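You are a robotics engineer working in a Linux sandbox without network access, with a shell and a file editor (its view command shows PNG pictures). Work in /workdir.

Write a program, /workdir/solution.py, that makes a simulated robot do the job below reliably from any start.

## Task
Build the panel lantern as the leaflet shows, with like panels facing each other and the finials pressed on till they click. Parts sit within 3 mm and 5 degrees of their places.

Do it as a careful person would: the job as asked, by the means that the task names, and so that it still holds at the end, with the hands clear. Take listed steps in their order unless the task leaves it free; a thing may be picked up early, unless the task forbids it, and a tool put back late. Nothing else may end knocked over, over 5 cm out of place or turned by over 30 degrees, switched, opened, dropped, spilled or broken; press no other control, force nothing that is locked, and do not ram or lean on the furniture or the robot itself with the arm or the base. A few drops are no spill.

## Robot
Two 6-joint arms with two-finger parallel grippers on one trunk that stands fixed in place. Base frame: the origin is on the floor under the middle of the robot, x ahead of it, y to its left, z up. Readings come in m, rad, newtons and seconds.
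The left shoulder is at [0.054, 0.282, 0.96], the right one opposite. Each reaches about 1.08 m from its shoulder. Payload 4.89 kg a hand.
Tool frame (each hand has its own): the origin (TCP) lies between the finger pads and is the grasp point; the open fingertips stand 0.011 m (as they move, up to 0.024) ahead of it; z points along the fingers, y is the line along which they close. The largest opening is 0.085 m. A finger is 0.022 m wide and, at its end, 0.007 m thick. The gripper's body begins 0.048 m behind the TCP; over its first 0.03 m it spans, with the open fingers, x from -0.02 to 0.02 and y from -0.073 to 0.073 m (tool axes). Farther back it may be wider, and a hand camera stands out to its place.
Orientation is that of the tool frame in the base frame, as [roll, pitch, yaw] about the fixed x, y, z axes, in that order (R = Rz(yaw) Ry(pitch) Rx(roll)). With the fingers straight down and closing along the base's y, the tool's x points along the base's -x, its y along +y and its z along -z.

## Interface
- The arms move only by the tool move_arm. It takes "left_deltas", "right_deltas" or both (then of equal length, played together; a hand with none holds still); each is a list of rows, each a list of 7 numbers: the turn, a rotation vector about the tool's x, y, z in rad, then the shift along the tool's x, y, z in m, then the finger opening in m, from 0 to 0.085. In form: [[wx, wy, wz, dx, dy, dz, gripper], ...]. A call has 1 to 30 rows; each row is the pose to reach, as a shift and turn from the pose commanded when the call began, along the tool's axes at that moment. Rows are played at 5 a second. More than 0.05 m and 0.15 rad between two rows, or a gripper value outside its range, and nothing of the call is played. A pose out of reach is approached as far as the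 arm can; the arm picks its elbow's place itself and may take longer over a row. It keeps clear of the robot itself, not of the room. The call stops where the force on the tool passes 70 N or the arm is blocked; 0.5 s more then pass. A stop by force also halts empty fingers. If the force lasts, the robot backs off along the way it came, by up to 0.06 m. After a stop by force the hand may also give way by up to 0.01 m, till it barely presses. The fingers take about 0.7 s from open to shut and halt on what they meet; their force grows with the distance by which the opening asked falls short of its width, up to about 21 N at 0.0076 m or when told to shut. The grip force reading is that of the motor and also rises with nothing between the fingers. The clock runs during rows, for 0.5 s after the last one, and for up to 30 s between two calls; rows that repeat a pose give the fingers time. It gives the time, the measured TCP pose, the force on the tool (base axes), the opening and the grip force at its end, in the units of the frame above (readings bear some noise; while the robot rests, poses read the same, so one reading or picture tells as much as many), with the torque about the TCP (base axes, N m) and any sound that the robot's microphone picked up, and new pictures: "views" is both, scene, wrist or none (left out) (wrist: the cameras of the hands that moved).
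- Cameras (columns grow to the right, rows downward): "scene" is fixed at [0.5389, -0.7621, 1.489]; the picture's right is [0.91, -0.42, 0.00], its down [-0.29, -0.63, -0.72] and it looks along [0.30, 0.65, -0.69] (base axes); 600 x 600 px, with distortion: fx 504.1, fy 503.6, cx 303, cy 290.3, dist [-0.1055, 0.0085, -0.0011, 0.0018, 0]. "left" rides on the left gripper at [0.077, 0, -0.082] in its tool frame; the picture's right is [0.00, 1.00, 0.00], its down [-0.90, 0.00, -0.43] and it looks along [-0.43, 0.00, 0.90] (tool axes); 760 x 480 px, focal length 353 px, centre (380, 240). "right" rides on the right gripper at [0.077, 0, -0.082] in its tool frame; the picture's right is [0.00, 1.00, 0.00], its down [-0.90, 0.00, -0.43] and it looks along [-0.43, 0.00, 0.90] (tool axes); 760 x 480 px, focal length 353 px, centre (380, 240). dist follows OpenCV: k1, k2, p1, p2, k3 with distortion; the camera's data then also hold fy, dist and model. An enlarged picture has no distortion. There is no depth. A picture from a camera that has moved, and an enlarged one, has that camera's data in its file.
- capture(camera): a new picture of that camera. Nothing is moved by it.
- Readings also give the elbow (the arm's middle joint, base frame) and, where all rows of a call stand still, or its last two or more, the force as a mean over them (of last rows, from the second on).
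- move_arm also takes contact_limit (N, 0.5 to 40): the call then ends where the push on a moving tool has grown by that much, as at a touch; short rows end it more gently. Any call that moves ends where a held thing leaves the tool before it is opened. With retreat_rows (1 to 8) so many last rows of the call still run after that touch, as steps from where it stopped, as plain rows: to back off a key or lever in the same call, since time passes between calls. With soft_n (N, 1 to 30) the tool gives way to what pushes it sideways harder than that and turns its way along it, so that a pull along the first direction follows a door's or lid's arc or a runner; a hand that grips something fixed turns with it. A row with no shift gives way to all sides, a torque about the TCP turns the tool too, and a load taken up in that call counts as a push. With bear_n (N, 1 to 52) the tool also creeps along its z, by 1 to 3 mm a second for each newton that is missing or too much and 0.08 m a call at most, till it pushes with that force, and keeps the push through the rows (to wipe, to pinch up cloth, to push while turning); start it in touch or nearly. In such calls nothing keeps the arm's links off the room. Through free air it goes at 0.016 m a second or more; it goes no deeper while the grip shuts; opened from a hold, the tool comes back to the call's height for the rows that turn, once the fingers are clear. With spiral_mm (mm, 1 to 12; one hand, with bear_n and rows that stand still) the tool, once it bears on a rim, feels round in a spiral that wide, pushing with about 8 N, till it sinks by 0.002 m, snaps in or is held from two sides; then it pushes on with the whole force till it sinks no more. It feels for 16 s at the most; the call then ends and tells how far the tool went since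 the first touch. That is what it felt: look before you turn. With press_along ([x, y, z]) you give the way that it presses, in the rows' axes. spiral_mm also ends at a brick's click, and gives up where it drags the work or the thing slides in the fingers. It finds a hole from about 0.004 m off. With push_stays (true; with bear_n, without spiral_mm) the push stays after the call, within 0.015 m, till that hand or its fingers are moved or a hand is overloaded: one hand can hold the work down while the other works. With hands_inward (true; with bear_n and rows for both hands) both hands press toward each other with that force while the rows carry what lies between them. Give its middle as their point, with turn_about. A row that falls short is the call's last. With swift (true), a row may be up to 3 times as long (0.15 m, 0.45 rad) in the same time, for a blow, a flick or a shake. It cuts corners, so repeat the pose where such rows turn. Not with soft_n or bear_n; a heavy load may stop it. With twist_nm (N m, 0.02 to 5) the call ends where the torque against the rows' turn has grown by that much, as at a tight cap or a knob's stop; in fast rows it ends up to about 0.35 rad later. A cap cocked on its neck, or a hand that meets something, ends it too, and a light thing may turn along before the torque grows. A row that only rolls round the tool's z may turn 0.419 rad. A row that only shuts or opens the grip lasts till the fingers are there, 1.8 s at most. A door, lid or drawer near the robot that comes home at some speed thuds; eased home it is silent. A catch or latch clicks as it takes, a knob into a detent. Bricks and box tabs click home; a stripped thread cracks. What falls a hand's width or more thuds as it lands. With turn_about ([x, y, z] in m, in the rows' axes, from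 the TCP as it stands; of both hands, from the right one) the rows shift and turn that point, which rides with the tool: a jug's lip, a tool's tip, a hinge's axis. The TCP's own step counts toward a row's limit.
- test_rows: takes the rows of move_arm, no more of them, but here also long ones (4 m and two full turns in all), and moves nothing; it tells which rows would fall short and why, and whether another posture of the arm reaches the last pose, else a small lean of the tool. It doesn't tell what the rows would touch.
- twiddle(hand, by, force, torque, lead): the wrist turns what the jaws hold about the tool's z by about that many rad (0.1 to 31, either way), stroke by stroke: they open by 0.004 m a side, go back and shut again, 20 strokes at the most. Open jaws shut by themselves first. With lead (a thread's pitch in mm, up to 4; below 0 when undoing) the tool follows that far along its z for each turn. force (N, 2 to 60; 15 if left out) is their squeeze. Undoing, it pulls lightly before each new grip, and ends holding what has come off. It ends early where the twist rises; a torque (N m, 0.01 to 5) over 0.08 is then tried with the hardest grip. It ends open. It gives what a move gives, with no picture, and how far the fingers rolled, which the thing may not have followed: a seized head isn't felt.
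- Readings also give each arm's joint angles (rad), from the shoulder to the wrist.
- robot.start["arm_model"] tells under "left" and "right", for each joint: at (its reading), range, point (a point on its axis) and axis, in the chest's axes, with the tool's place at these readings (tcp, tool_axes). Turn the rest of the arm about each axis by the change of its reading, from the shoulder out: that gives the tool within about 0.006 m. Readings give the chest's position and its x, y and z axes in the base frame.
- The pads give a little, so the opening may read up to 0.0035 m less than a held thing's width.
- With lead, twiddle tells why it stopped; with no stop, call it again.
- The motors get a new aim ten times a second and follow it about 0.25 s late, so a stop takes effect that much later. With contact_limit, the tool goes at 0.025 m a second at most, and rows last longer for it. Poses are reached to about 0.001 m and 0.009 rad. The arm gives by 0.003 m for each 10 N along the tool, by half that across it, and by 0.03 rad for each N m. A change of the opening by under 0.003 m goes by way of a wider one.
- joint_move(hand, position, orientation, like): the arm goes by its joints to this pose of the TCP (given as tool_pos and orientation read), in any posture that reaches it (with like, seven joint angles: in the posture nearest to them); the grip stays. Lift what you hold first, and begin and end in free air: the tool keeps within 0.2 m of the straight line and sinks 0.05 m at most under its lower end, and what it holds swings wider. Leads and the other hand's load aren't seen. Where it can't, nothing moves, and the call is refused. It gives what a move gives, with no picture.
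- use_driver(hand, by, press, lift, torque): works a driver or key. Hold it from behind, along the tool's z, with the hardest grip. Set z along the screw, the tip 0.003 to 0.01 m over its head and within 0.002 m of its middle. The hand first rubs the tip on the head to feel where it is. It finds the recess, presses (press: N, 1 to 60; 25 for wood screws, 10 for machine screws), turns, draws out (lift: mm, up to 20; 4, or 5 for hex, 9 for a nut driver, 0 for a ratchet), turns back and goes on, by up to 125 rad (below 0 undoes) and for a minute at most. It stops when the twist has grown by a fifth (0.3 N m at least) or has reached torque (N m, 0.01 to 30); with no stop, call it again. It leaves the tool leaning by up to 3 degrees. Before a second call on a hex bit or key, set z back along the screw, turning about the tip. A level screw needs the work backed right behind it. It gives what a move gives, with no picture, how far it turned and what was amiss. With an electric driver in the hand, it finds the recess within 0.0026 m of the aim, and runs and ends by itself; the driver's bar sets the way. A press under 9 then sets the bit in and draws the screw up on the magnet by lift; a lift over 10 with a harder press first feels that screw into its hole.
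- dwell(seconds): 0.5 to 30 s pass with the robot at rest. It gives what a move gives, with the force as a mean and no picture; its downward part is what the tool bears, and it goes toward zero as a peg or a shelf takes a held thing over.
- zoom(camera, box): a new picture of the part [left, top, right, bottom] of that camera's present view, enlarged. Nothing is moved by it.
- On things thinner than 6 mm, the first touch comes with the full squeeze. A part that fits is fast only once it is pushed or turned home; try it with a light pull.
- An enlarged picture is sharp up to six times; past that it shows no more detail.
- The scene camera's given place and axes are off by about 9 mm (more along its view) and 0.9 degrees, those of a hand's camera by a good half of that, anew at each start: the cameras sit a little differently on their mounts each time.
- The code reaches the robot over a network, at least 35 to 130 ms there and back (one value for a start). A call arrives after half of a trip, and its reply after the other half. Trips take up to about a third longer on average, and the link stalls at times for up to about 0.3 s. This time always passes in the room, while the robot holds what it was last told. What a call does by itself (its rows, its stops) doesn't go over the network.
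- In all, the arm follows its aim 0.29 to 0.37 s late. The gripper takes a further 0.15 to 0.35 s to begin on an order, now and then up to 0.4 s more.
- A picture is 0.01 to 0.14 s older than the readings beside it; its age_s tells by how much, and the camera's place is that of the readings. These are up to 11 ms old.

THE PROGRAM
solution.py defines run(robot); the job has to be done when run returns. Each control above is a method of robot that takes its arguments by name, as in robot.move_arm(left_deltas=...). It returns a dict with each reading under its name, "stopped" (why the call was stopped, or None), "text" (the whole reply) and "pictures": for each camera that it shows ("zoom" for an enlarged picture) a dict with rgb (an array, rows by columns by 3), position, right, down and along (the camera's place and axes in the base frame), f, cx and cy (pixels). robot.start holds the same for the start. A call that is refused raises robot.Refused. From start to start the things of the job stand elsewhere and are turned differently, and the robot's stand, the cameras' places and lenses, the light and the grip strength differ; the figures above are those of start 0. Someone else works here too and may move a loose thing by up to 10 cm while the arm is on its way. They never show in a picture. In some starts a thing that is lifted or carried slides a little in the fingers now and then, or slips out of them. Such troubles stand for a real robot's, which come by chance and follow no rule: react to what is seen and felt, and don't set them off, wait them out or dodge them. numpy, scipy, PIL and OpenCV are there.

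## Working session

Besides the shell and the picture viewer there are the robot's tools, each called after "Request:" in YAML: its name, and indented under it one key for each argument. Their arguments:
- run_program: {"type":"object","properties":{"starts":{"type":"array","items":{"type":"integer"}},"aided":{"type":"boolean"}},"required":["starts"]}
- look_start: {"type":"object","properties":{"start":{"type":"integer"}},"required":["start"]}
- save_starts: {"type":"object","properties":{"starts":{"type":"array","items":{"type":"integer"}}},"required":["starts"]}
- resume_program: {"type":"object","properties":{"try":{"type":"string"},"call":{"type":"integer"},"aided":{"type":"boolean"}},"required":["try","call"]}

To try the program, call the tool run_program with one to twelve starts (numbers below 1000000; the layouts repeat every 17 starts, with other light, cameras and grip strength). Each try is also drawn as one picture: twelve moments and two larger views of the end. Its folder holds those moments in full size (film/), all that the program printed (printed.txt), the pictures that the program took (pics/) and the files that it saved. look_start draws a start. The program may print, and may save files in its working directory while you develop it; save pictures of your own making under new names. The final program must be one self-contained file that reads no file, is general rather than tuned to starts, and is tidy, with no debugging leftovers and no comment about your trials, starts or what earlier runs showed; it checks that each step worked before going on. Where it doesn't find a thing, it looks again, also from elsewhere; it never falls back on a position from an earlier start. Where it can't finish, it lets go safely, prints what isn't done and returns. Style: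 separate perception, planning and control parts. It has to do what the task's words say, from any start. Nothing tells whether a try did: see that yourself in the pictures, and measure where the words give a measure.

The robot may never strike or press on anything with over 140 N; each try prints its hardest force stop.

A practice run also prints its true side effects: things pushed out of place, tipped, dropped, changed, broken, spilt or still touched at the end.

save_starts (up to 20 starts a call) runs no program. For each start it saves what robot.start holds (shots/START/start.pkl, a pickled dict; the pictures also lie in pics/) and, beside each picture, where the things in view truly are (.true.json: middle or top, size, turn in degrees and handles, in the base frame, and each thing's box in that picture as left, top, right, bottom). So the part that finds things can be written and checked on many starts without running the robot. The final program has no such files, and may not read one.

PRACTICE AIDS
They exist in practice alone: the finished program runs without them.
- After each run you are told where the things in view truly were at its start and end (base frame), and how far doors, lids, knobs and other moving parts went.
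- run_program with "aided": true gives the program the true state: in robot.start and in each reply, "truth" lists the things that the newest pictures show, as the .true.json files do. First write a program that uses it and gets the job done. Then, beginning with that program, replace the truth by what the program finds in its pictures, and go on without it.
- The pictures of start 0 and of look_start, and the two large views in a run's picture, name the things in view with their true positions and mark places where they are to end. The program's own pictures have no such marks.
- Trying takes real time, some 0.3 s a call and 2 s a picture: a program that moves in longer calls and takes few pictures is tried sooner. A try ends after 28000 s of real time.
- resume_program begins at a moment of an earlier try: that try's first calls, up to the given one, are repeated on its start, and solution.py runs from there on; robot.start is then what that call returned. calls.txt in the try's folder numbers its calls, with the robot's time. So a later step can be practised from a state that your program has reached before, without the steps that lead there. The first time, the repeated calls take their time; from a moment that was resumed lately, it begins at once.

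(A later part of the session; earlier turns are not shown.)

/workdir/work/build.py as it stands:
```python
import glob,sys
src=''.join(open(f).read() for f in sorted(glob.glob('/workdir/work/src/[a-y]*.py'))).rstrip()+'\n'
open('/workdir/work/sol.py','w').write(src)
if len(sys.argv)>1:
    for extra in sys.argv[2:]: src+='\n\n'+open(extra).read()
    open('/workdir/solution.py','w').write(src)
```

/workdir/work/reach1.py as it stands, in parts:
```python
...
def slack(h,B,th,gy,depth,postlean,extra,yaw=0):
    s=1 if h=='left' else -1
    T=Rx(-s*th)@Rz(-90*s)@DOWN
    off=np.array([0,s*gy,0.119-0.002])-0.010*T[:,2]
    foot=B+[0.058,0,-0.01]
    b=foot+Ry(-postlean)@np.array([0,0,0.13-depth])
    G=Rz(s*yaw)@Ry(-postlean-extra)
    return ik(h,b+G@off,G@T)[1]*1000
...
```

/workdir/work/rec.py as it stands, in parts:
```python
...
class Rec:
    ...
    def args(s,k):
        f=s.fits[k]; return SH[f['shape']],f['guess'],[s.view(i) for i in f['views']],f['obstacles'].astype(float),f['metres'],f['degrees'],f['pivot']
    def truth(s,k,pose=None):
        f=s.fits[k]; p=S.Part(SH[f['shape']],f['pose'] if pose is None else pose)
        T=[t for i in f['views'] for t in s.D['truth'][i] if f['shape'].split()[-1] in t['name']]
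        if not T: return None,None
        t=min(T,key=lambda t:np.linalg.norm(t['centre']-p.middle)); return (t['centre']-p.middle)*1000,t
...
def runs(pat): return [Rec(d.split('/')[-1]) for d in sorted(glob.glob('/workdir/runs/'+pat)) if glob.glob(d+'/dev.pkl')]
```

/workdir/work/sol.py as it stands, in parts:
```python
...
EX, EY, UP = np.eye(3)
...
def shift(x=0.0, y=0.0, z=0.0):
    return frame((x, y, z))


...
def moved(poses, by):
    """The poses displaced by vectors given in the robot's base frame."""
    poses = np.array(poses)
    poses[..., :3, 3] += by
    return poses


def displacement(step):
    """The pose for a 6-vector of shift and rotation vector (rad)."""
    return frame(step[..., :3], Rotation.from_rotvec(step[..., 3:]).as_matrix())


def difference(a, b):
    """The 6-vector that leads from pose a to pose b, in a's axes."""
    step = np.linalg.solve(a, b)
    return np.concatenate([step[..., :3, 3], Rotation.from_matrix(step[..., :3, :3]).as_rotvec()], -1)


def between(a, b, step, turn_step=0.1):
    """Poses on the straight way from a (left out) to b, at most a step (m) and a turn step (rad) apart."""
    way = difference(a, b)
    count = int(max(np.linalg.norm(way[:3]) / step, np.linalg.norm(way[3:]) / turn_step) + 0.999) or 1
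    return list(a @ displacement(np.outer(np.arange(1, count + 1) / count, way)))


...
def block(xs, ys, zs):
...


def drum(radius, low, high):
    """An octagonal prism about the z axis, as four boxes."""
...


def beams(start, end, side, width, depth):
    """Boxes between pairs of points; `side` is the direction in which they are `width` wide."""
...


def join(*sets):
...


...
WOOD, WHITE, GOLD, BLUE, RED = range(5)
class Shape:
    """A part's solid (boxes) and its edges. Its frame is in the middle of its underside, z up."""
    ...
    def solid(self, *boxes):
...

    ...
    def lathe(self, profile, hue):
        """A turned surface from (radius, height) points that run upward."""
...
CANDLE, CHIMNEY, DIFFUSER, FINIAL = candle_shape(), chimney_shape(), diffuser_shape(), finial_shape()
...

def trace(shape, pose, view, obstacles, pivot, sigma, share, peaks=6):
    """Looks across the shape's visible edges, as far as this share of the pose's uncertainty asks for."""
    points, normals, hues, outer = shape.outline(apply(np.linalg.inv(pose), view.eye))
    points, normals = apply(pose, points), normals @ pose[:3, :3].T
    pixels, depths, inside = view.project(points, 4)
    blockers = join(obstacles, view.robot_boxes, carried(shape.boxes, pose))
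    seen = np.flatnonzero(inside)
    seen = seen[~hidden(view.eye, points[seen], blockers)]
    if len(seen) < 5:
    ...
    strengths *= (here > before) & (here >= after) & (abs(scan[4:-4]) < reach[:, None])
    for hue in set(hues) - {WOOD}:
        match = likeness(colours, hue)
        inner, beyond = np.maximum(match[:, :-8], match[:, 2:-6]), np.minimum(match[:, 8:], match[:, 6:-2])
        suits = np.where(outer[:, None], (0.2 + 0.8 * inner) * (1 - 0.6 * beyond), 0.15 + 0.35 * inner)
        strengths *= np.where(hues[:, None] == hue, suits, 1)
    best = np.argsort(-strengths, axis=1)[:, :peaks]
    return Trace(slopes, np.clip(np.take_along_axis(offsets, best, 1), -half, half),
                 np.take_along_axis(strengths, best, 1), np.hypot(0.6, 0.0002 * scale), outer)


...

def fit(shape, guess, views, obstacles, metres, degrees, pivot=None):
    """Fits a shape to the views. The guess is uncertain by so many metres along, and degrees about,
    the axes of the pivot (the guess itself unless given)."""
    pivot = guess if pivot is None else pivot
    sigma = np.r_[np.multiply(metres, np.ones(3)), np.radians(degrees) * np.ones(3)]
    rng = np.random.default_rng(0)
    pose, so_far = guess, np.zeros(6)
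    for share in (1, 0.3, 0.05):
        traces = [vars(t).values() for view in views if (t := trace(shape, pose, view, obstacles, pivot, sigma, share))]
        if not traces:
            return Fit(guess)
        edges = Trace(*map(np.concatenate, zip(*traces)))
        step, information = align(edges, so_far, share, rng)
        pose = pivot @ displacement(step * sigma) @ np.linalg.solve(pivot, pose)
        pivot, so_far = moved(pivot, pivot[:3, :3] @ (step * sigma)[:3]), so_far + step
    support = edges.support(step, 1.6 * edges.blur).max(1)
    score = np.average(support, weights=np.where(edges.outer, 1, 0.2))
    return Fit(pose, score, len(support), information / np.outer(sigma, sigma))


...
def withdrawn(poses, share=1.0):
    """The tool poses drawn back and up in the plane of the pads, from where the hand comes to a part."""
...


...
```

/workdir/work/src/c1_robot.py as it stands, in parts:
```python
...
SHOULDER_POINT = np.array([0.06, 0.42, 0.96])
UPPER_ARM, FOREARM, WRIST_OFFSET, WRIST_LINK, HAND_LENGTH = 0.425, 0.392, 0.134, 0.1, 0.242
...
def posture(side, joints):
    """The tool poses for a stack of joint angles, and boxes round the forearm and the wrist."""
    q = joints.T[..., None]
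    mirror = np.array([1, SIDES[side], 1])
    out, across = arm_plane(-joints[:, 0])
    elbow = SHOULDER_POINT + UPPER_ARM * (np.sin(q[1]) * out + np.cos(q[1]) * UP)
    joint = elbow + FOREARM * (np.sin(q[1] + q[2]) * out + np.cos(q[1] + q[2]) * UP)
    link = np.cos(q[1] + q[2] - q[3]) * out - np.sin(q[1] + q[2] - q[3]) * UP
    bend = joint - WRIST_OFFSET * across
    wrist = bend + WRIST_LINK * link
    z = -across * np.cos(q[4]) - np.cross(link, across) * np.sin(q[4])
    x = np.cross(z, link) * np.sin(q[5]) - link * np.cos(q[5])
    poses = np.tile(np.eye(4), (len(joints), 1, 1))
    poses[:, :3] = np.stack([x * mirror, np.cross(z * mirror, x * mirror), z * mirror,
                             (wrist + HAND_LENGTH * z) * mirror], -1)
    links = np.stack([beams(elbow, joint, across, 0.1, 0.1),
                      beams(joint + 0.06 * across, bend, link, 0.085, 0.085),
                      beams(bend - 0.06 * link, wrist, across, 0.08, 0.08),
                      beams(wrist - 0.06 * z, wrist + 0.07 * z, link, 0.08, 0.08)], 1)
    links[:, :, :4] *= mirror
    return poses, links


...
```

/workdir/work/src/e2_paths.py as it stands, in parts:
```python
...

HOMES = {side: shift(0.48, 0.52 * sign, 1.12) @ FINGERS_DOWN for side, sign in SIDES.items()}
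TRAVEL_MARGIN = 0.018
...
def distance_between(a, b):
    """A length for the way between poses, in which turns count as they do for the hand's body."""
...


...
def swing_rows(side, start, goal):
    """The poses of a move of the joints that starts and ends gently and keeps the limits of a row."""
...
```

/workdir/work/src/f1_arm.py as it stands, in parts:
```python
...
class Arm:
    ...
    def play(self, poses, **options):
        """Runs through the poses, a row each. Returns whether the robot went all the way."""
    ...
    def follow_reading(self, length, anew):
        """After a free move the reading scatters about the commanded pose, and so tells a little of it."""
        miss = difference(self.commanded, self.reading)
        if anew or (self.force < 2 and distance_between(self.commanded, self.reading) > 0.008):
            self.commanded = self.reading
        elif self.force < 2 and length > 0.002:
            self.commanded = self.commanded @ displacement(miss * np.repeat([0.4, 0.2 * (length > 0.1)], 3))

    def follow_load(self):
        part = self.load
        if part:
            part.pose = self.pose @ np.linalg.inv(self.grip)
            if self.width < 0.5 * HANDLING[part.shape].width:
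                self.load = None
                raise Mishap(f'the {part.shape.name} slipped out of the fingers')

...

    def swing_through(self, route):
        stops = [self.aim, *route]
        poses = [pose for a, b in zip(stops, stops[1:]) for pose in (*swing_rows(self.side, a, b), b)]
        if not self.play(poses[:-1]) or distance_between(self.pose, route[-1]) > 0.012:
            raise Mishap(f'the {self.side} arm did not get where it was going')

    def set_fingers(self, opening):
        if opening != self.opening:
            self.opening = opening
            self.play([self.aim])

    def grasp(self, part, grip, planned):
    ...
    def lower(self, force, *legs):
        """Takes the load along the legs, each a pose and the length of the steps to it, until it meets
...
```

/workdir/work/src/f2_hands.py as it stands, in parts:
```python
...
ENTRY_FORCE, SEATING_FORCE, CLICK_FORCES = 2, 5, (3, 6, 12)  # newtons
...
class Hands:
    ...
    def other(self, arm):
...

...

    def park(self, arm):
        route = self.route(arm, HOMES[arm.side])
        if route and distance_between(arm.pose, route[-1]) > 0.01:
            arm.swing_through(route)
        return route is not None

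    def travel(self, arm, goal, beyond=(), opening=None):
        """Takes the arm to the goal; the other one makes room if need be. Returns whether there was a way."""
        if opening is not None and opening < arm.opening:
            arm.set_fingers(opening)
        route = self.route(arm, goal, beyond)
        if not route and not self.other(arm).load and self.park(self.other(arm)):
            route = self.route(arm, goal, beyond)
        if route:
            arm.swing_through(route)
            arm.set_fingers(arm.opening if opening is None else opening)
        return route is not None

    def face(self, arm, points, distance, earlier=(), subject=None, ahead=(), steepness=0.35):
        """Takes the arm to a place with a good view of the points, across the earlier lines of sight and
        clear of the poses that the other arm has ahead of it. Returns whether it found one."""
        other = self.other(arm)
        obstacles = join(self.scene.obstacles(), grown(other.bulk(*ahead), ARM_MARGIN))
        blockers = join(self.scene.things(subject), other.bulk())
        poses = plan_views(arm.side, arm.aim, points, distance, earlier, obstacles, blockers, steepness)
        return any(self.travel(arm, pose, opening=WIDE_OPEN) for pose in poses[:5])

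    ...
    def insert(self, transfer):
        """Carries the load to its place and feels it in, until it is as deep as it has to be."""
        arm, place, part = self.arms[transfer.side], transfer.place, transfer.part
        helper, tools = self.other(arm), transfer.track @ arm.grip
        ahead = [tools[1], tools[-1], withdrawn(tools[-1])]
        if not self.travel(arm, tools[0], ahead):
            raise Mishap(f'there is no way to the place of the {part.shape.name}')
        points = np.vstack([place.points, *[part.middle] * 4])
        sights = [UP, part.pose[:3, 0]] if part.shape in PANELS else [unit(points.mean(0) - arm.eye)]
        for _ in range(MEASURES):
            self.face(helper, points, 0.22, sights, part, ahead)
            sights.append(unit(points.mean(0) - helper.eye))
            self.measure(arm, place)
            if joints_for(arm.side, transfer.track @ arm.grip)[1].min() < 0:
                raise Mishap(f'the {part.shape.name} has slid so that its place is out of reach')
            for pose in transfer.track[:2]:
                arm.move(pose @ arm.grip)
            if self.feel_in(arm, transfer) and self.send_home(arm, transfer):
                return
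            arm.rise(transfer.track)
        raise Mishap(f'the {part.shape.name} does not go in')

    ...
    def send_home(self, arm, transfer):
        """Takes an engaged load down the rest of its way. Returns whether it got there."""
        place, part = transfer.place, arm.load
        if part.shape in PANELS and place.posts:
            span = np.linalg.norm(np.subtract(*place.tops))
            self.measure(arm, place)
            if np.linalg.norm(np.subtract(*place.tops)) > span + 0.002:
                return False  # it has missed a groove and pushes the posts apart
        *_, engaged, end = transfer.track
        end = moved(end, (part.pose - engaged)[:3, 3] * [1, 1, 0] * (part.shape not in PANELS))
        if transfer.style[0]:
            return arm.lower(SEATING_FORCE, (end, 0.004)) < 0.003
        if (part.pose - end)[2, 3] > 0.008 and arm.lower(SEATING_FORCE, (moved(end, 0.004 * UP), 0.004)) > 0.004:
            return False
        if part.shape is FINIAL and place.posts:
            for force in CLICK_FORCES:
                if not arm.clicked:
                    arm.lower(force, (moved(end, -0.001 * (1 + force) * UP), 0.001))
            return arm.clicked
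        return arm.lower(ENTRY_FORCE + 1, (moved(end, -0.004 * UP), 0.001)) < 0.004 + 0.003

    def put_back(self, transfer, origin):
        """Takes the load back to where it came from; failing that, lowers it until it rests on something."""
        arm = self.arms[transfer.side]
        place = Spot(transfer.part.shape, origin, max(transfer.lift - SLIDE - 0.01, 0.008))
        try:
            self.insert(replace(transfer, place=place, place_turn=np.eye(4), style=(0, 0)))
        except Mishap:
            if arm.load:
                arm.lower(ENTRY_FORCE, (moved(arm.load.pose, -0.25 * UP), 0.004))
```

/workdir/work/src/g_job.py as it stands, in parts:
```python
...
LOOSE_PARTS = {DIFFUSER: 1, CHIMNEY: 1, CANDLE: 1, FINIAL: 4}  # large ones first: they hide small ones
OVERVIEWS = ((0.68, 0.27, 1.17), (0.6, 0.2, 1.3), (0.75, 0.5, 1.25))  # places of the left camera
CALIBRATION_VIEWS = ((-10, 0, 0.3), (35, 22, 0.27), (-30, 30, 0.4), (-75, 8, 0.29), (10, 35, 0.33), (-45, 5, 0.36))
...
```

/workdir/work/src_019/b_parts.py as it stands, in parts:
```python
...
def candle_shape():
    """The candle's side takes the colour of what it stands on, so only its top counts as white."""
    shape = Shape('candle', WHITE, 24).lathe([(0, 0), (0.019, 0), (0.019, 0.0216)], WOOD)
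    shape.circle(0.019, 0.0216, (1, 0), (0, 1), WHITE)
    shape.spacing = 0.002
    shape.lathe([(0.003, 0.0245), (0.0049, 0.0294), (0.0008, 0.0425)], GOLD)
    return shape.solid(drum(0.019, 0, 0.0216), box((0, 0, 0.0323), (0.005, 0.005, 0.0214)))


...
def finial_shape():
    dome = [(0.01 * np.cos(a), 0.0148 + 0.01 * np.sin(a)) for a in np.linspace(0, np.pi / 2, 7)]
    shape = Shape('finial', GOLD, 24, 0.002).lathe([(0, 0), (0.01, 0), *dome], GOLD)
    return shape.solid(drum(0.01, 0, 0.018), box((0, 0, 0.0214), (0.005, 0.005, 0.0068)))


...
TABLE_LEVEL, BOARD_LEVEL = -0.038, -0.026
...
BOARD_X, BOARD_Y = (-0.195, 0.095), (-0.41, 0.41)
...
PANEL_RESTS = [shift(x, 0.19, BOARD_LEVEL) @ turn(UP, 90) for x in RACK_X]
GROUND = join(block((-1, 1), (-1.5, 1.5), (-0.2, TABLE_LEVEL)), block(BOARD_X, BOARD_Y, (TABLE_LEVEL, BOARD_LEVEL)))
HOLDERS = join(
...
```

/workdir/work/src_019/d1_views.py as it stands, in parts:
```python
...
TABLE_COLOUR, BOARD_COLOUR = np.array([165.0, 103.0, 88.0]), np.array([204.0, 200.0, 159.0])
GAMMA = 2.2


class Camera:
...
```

View /workdir/work/m.png

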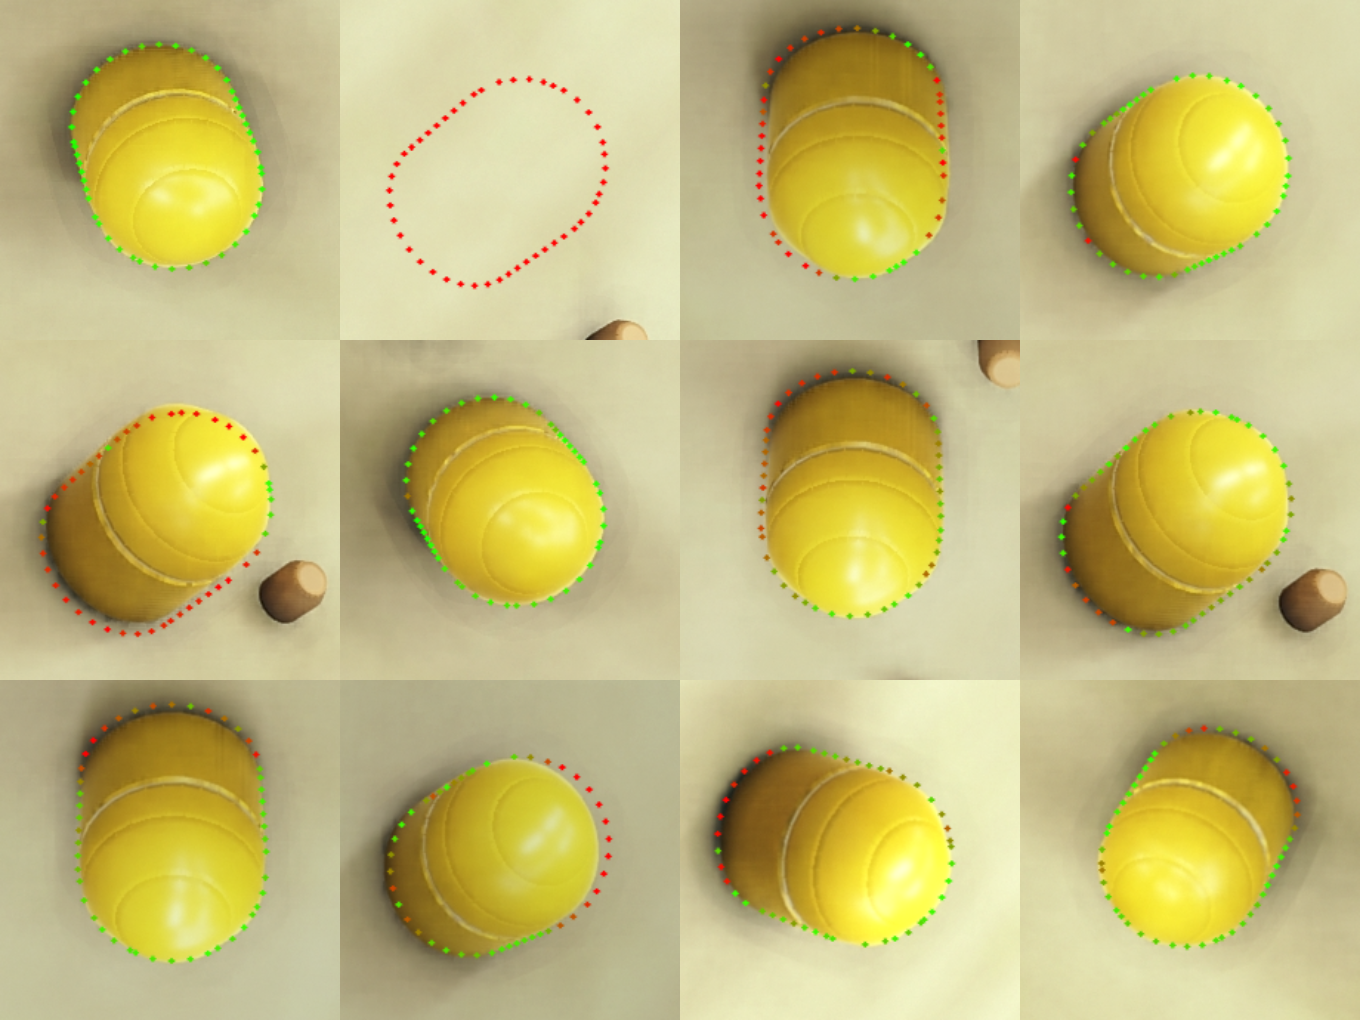

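```bash
cd /workdir/work; python3 - <<'EOF'
def sub(path, old, new):
    s=open(path).read(); assert s.count(old)==1,(path,old[:60],s.count(old)); open(path,'w').write(s.replace(old,new))
p='src/d1_views.py'
sub(p,"pivot, sigma, share, peaks=6):","pivot, sigma, share, slack, peaks=6):")
sub(p,"np.hypot(0.6, 0.0002 * scale)","np.hypot(0.6, slack * scale)")
sub(p,'''degrees, pivot=None):
    """Fits a shape to the views. The guess is uncertain by so many metres along, and degrees about,
    the axes of the pivot (the guess itself unless given)."""
    pivot = guess if pivot is None else pivot
''','''degrees, pivot=None, slack=0.0002):
    """Fits a shape to the views. The guess is uncertain by so many metres along, and degrees about,
    the axes of the pivot (the guess itself unless given). The views may disagree by the slack."""
    pivot = guess if pivot is None else pivot
''')
sub(p,'''        traces = [vars(t).values() for view in views if (t := trace(shape, pose, view, obstacles, pivot, sigma, share))]
''','''        traces = (trace(shape, pose, view, obstacles, pivot, sigma, share, slack) for view in views)
        traces = [vars(each).values() for each in traces if each]
''')
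EOF
grep -n "trace(" viz.py; sed -i 's/S.trace(\(.*\),0.05)/S.trace(\1,0.05,0.0002)/' viz.py; python3 build.py; cat > t_bl.py <<'EOF'
from rec import *
from sol import *
import collections
F2=Shape('finial', GOLD, 24, 0.002).lathe([(0,0),(0.01,0),(0.01,0.0167),(0.0062,0.0224),(0.0025,0.0248),(0,0.0248)],GOLD).solid(FINIAL.boxes)
res=collections.defaultdict(list)
for r in runs('019*')[::2]+runs('020*'):
    best={}; seen=set()
    for k,f in enumerate(r.fits):
        if f['who']=='identify' and len(f['views'])==2:
            key=('id',)+tuple(f['views'])
            if key not in best or f['score']>r.fits[best[key]]['score']: best[key]=k
        if f['who']=='measure' and f['shape'] not in('base',) and f['pivot'] is not None and np.size(f['metres'])==3 and f['tag'].startswith(f['shape']): best.setdefault(('me',)+tuple(f['views']),k)
    for key,k in best.items():
        sh,g,views,ob,m,d,piv=r.args(k)
        if key[0]=='me': m,d=(0.0013,0.0005,0.0013),(0.7,1.5,1)
        for shape in ([sh,F2] if sh is FINIAL else [sh]):
            row=[]
            for sl in (0.0002,0.00035,0.0005):
                F=fit(shape,g,views,ob,m,d,piv,sl); e=r.truth(k,F.pose)[0]
                if e is not None: row.append([F.score,*e])
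            if len(row)==3 and np.linalg.norm(row[0][1:])<5: res[key[0],sh.name[-6:]+'2'*(shape is F2)].append(row)
np.set_printoptions(precision=2)
for k,a in sorted(res.items()):
    a=np.array(a); print(k,len(a),'min',np.percentile(a[:,:,0],5,axis=0),'med',np.median(a[:,:,0],0),'xy rms',np.sqrt((a[:,:,1:3]**2).mean((0,2))),'z',a[:,:,3].mean(0),a[:,:,3].std(0))
EOF
time python3 t_bl.py
```

```text
24:    t=S.trace(shape,pose,view,obst,pose,np.full(6,1e-4),1)
('id', 'candle') 12 min [0.5  0.59 0.7 ] med [0.68 0.73 0.75] xy rms [0.66 0.66 0.7 ] z [-0.29 -0.26 -0.29] [0.36 0.38 0.32]
('id', 'ffuser') 9 min [0.74 0.77 0.79] med [0.79 0.8  0.82] xy rms [0.5 0.5 0.5] z [2.11 2.1  2.1 ] [0.47 0.46 0.46]
('id', 'finial') 50 min [0.48 0.59 0.65] med [0.64 0.71 0.74] xy rms [0.44 0.43 0.44] z [1.05 1.01 0.96] [0.6  0.63 0.64]
('id', 'finial2') 50 min [0.51 0.62 0.67] med [0.65 0.71 0.75] xy rms [0.4  0.41 0.42] z [0.61 0.59 0.58] [0.62 0.64 0.65]
('id', 'himney') 12 min [0.67 0.72 0.59] med [0.74 0.76 0.77] xy rms [0.38 0.39 0.96] z [1.27 1.26 1.77] [0.38 0.41 1.95]
('me', ' panel') 75 min [0.44 0.46 0.48] med [0.65 0.7  0.72] xy rms [0.87 0.84 0.77] z [0.97 0.92 0.91] [0.86 1.04 1.03]
('me', 'candle') 10 min [0.49 0.54 0.56] med [0.59 0.64 0.66] xy rms [0.45 0.43 0.43] z [0.2  0.16 0.12] [0.46 0.42 0.42]
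('me', 'crown') 6 min [0.71 0.78 0.81] med [0.76 0.81 0.83] xy rms [0.59 0.56 0.55] z [1.47 1.47 1.47] [0.18 0.18 0.18]
('me', 'ffuser') 7 min [0.44 0.5  0.52] med [0.54 0.61 0.64] xy rms [0.36 0.34 0.33] z [2.46 2.47 2.45] [0.45 0.46 0.45]
('me', 'finial') 22 min [0.36 0.42 0.44] med [0.42 0.48 0.49] xy rms [0.74 0.59 0.61] z [1.15 1.09 1.11] [0.58 0.48 0.48]
('me', 'finial2') 22 min [0.35 0.41 0.45] med [0.42 0.48 0.5 ] xy rms [0.84 0.59 0.58] z [1.15 1.07 1.09] [0.73 0.53 0.53]
('me', 'himney') 9 min [0.47 0.51 0.55] med [0.56 0.62 0.64] xy rms [0.48 0.47 0.46] z [1.42 1.4  1.35] [0.48 0.49 0.42]
('me', 'post') 41 min [0.69 0.74 0.76] med [0.73 0.77 0.8 ] xy rms [0.47 0.46 0.45] z [1.02 1.02 1.03] [0.52 0.52 0.51]
real	2m0.565s
user	3m36.081s
sys	0m8.497s
```

```bash
cd /workdir/work; cat > ed.py <<'EOF'
def sub(path, old, new):
    path='/workdir/work/src/'+path; s=open(path).read(); assert s.count(old)==1,(path,old[:60],s.count(old)); open(path,'w').write(s.replace(old,new))
def cut(path, start, end, new):
    path='/workdir/work/src/'+path; s=open(path).read(); i=s.index(start); j=s.index(end,i) if end else len(s); open(path,'w').write(s[:i]+new+s[j:])
EOF
python3 - <<'EOF'
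from ed import *
p='d1_views.py'
sub(p,"pivot, sigma, share, slack, peaks=6):","pivot, sigma, share, peaks=6):")
sub(p,"np.hypot(0.6, slack * scale)","np.hypot(0.6, SLACK * scale)")
sub(p,", pivot=None, slack=0.0002):",", pivot=None):")
sub(p," The views may disagree by the slack.","")
sub(p,"sigma, share, slack) for","sigma, share) for")
sub(p,"GAMMA = 2.2\n","GAMMA = 2.2\nSLACK = 0.0004  # by which views of one edge may disagree\n")
p='b_parts.py'
cut(p,"    dome = [","    return shape.solid(drum(0.01",'''    profile = [(0, 0), (0.01, 0), (0.01, 0.0167), (0.0062, 0.0224), (0.0025, 0.0248), (0, 0.0248)]
    shape = Shape('finial', GOLD, 24, 0.002).lathe(profile, GOLD)
''')
cut(p,"GROUND = join","HOLDERS",'''ROOM = join(  # the table, the board, and what may stand beyond the table's ends
    block((-1, 1), (-1.5, 1.5), (-0.2, TABLE_LEVEL)), block(BOARD_X, BOARD_Y, (TABLE_LEVEL, BOARD_LEVEL)),
    block((-1.2, 1), (0.75, 1.5), (-0.2, 1.2)), block((-1.2, 1), (-1.5, -0.78), (-0.2, 1.2)))
''')
sub('c2_scene.py',"GROUND","ROOM")
p='c1_robot.py'
sub(p,"and boxes round the forearm and the wrist.","and boxes round the links of the arm.")
sub(p,'''    links = np.stack([beams(elbow, joint, across, 0.1, 0.1),
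''','''    inward = WRIST_OFFSET * across
    links = np.stack([beams(SHOULDER_POINT - inward, elbow - inward, across, 0.13, 0.13),
                      beams(elbow + 0.055 * across, elbow - inward - 0.07 * across, link, 0.14, 0.14),
                      beams(elbow, joint, across, 0.1, 0.1),
''')
sub('e2_paths.py',"shift(0.48, 0.52 * sign, 1.12)","shift(0.46, 0.45 * sign, 1.12)")
sub('g_job.py',"(0.75, 0.5, 1.25)","(0.75, 0.4, 1.25)")
p='f1_arm.py'
cut(p,"    def swing_through","    def set_fingers",'''    def swing_through(self, route):
        """Returns whether the arm got there. One that is held up goes back the way it came."""
        stops = [self.aim, *route]
        poses = [self.aim, *(pose for a, b in zip(stops, stops[1:]) for pose in (*swing_rows(self.side, a, b), b))]
        if self.play(poses[1:-1]) and distance_between(self.pose, route[-1]) < 0.02:
            return True
        way_back = poses[max(np.argmin(distance_between(np.array(poses), self.pose)) - 1, 0)::-1]
        self.play(between(self.aim, way_back[0], 0.02) + way_back[1:])
        return False

''')
cut(p,"        miss = difference(self.commanded, self.reading)","    def follow_load",'''        miss = np.clip(difference(self.commanded, self.reading), -0.003, 0.003)
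        if anew or (self.force < 2 and distance_between(self.commanded, self.reading) > 0.011):
            self.commanded = self.reading
        elif self.force < 2 and length > 0.002:
            self.commanded = self.commanded @ displacement(miss * np.repeat([0.4, 0.25 * (length > 0.1)], 3))

''')
p='f2_hands.py'
cut(p,"    def park(self","    def face(",'''    def park(self, arm):
        """Takes an arm out of the way. Returns whether it has moved there."""
        route = distance_between(arm.pose, HOMES[arm.side]) > 0.02 and self.route(arm, HOMES[arm.side])
        return bool(route) and arm.swing_through(route)

    def travel(self, arm, goal, beyond=(), opening=None):
        """Takes the arm to the goal; the other one makes room if need be. Returns whether it got there."""
        if opening is not None and opening < arm.opening:
            arm.set_fingers(opening)
        route = self.route(arm, goal, beyond)
        if not route and not self.other(arm).load and self.park(self.other(arm)):
            route = self.route(arm, goal, beyond)
        if not (route and arm.swing_through(route)):
            return False
        arm.set_fingers(arm.opening if opening is None else opening)
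        return True

''')
sub(p,"ahead = [tools[1], tools[-1], withdrawn(tools[-1])]","ahead = [*tools, withdrawn(tools[-1])]")
cut(p,"        if transfer.style[0]:","    def put_back",'''        if transfer.style[0]:
            return arm.lower(SEATING_FORCE, (end, 0.004)) < 0.004
        if (part.pose - end)[2, 3] > 0.008 and arm.lower(SEATING_FORCE, (moved(end, 0.004 * UP), 0.004)) > 0.004:
            return False
        if part.shape is FINIAL and place.posts:
            for force in CLICK_FORCES:
                if not arm.clicked:
                    arm.lower(force, (moved(end, -0.001 * (1 + force) * UP), 0.001))
            return arm.clicked
        arm.lower(ENTRY_FORCE + 1, (moved(end, -0.004 * UP), 0.001))
        return (part.pose - end)[2, 3] < max(0.004, 0.07 * place.depth)

''')
EOF
python3 build.py;  (python3 t_plan.py 0 2 4 8 9 > p1.txt 2>&1 &  python3 t_plan.py 10 12 13 15 > p2.txt 2>&1; wait); cat p1.txt p2.txt
```

```text
0: ca0 l30 0.8|ch0 r45^ 0.6|po0 l55 1.1|po1 l40 0.5|po2 l25 0.4|po3 l25 0.4|bl0 l76^ 9.4 (0.032, 2.5)/-5|bl1 l45 4.5/-6|re2 r30 1.2/-8|re3 l30 1.1/-8|cr0 r30 0.5|di0 r30 0.4|fi0 r45 1.1|fi1 r45^ 1.6|fi2 r22 0.7|fi3 r22 0.7|14s
2: ca0 r30 0.6|ch0 r45 0.7|po0 l40 0.5|po1 l25 0.4|po2 l25 0.4|po3 l25 0.4|bl0 l65^ 4.8 (0.012, 0)/-2|bl1 l30 1.3/-8|re2 r15 0.9/9|re3 l15 0.8/9|cr0 r30 0.4|di0 r30 0.4|fi0 r30 0.8|fi1 l30 0.8|fi2 r22 0.7|fi3 r22 0.7|16s
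4: ca0 r30 0.6|ch0 r30 0.3|po0 r25 0.5|po1 l40 0.5|po2 l40 0.5|po3 l25 0.4|bl0 r45 4.5/-6|bl1 l45 2.5/-6|re2 r15 0.5/9|re3 l30 1.3/-8|cr0 r30 0.4|di0 r30 0.3|fi0 r22 0.7|fi1 r30 0.8|fi2 r22 0.7|fi3 r22 0.7|20s
8: ca0 l30 0.6|ch0 l30 0.4|po0 l25 0.4|po1 l25 0.3|po2 l25 0.4|po3 l25 0.3|bl0 l45 3.9/-6|bl1 l15 0.7/9|re2 l15 0.7/9|re3 l15 0.4/9|cr0 r30 0.5|di0 r30 0.4|fi0 l30 0.8|fi1 l45 2.1|fi2 r22 0.7|fin 3 NOPLAN()|14s
9: ca0 l30 0.6|ch0 r30 0.3|po0 r25 0.5|po1 l40 0.5|po2 l40 0.5|po3 l25 0.4|bl0 r45 4.5/-6|bl1 l45 2.5/-6|re2 r15 0.5/9|re3 l30 1.3/-8|cr0 r30 0.4|di0 r30 0.4|fi0 r22 0.8|fi1 r30 0.8|fi2 r90 3.1|fi3 r22 0.7|16s
10: ca0 r30 0.6|ch0 r30 0.4|po0 l40 0.5|po1 l25 0.4|po2 l25 0.4|po3 l25 0.4|bl0 l65^ 4.8 (0.012, 0)/-2|bl1 l30 1.3/-8|re2 r15 0.9/9|re3 l15 0.8/9|cr0 r30 0.4|di0 r30 0.4|fi0 r30 0.8|fi1 l30 0.8|fi2 r22 0.7|fi3 r22 0.8|16s
12: ca0 r30 0.6|ch0 r45 0.6|po0 l40 0.5|po1 l25 0.4|po2 l25 0.4|po3 l25 0.4|bl0 l65^ 4.8 (0.012, 0)/-2|bl1 l30 1.3/-8|re2 r15 0.9/9|re3 l15 0.8/9|cr0 r30 0.4|di0 r30 0.4|fi0 r30 0.8|fi1 l30 0.8|fi2 r22 0.7|fi3 r90 3.4|14s
13: ca0 r30 0.6|ch0 r30 0.4|po0 r40 0.6|po1 l40 0.5|po2 l25 0.4|po3 l25 0.4|bl0 r55 4.8/-11|bl1 l30 1.9/0|re2 r15 0.5/9|re3 l30 1.0/-8|cr0 r30 0.4|di0 r30 0.3|fi0 r30 0.8|fi1 l30 0.9|fi2 r22 0.7|fi3 r22 0.7|18s
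15: ca0 r30 0.7|ch0 r45^ 0.6|po0 l40 0.5|po1 l25 0.4|po2 l25 0.4|po3 l25 0.4|bl0 l55^ 4.3/-11|bl1 l15 1.0/9|re2 l30 1.0/-8|re3 l15 0.5/9|cr0 r30 0.4|di0 r30 0.4|fi0 l30 0.8|fi1 l22 0.8|fi2 r22 0.7|fi3 r22 0.8|17s
```

```bash
cd /workdir/work; python3 build.py x dev.py
```

```text
(no output)
```

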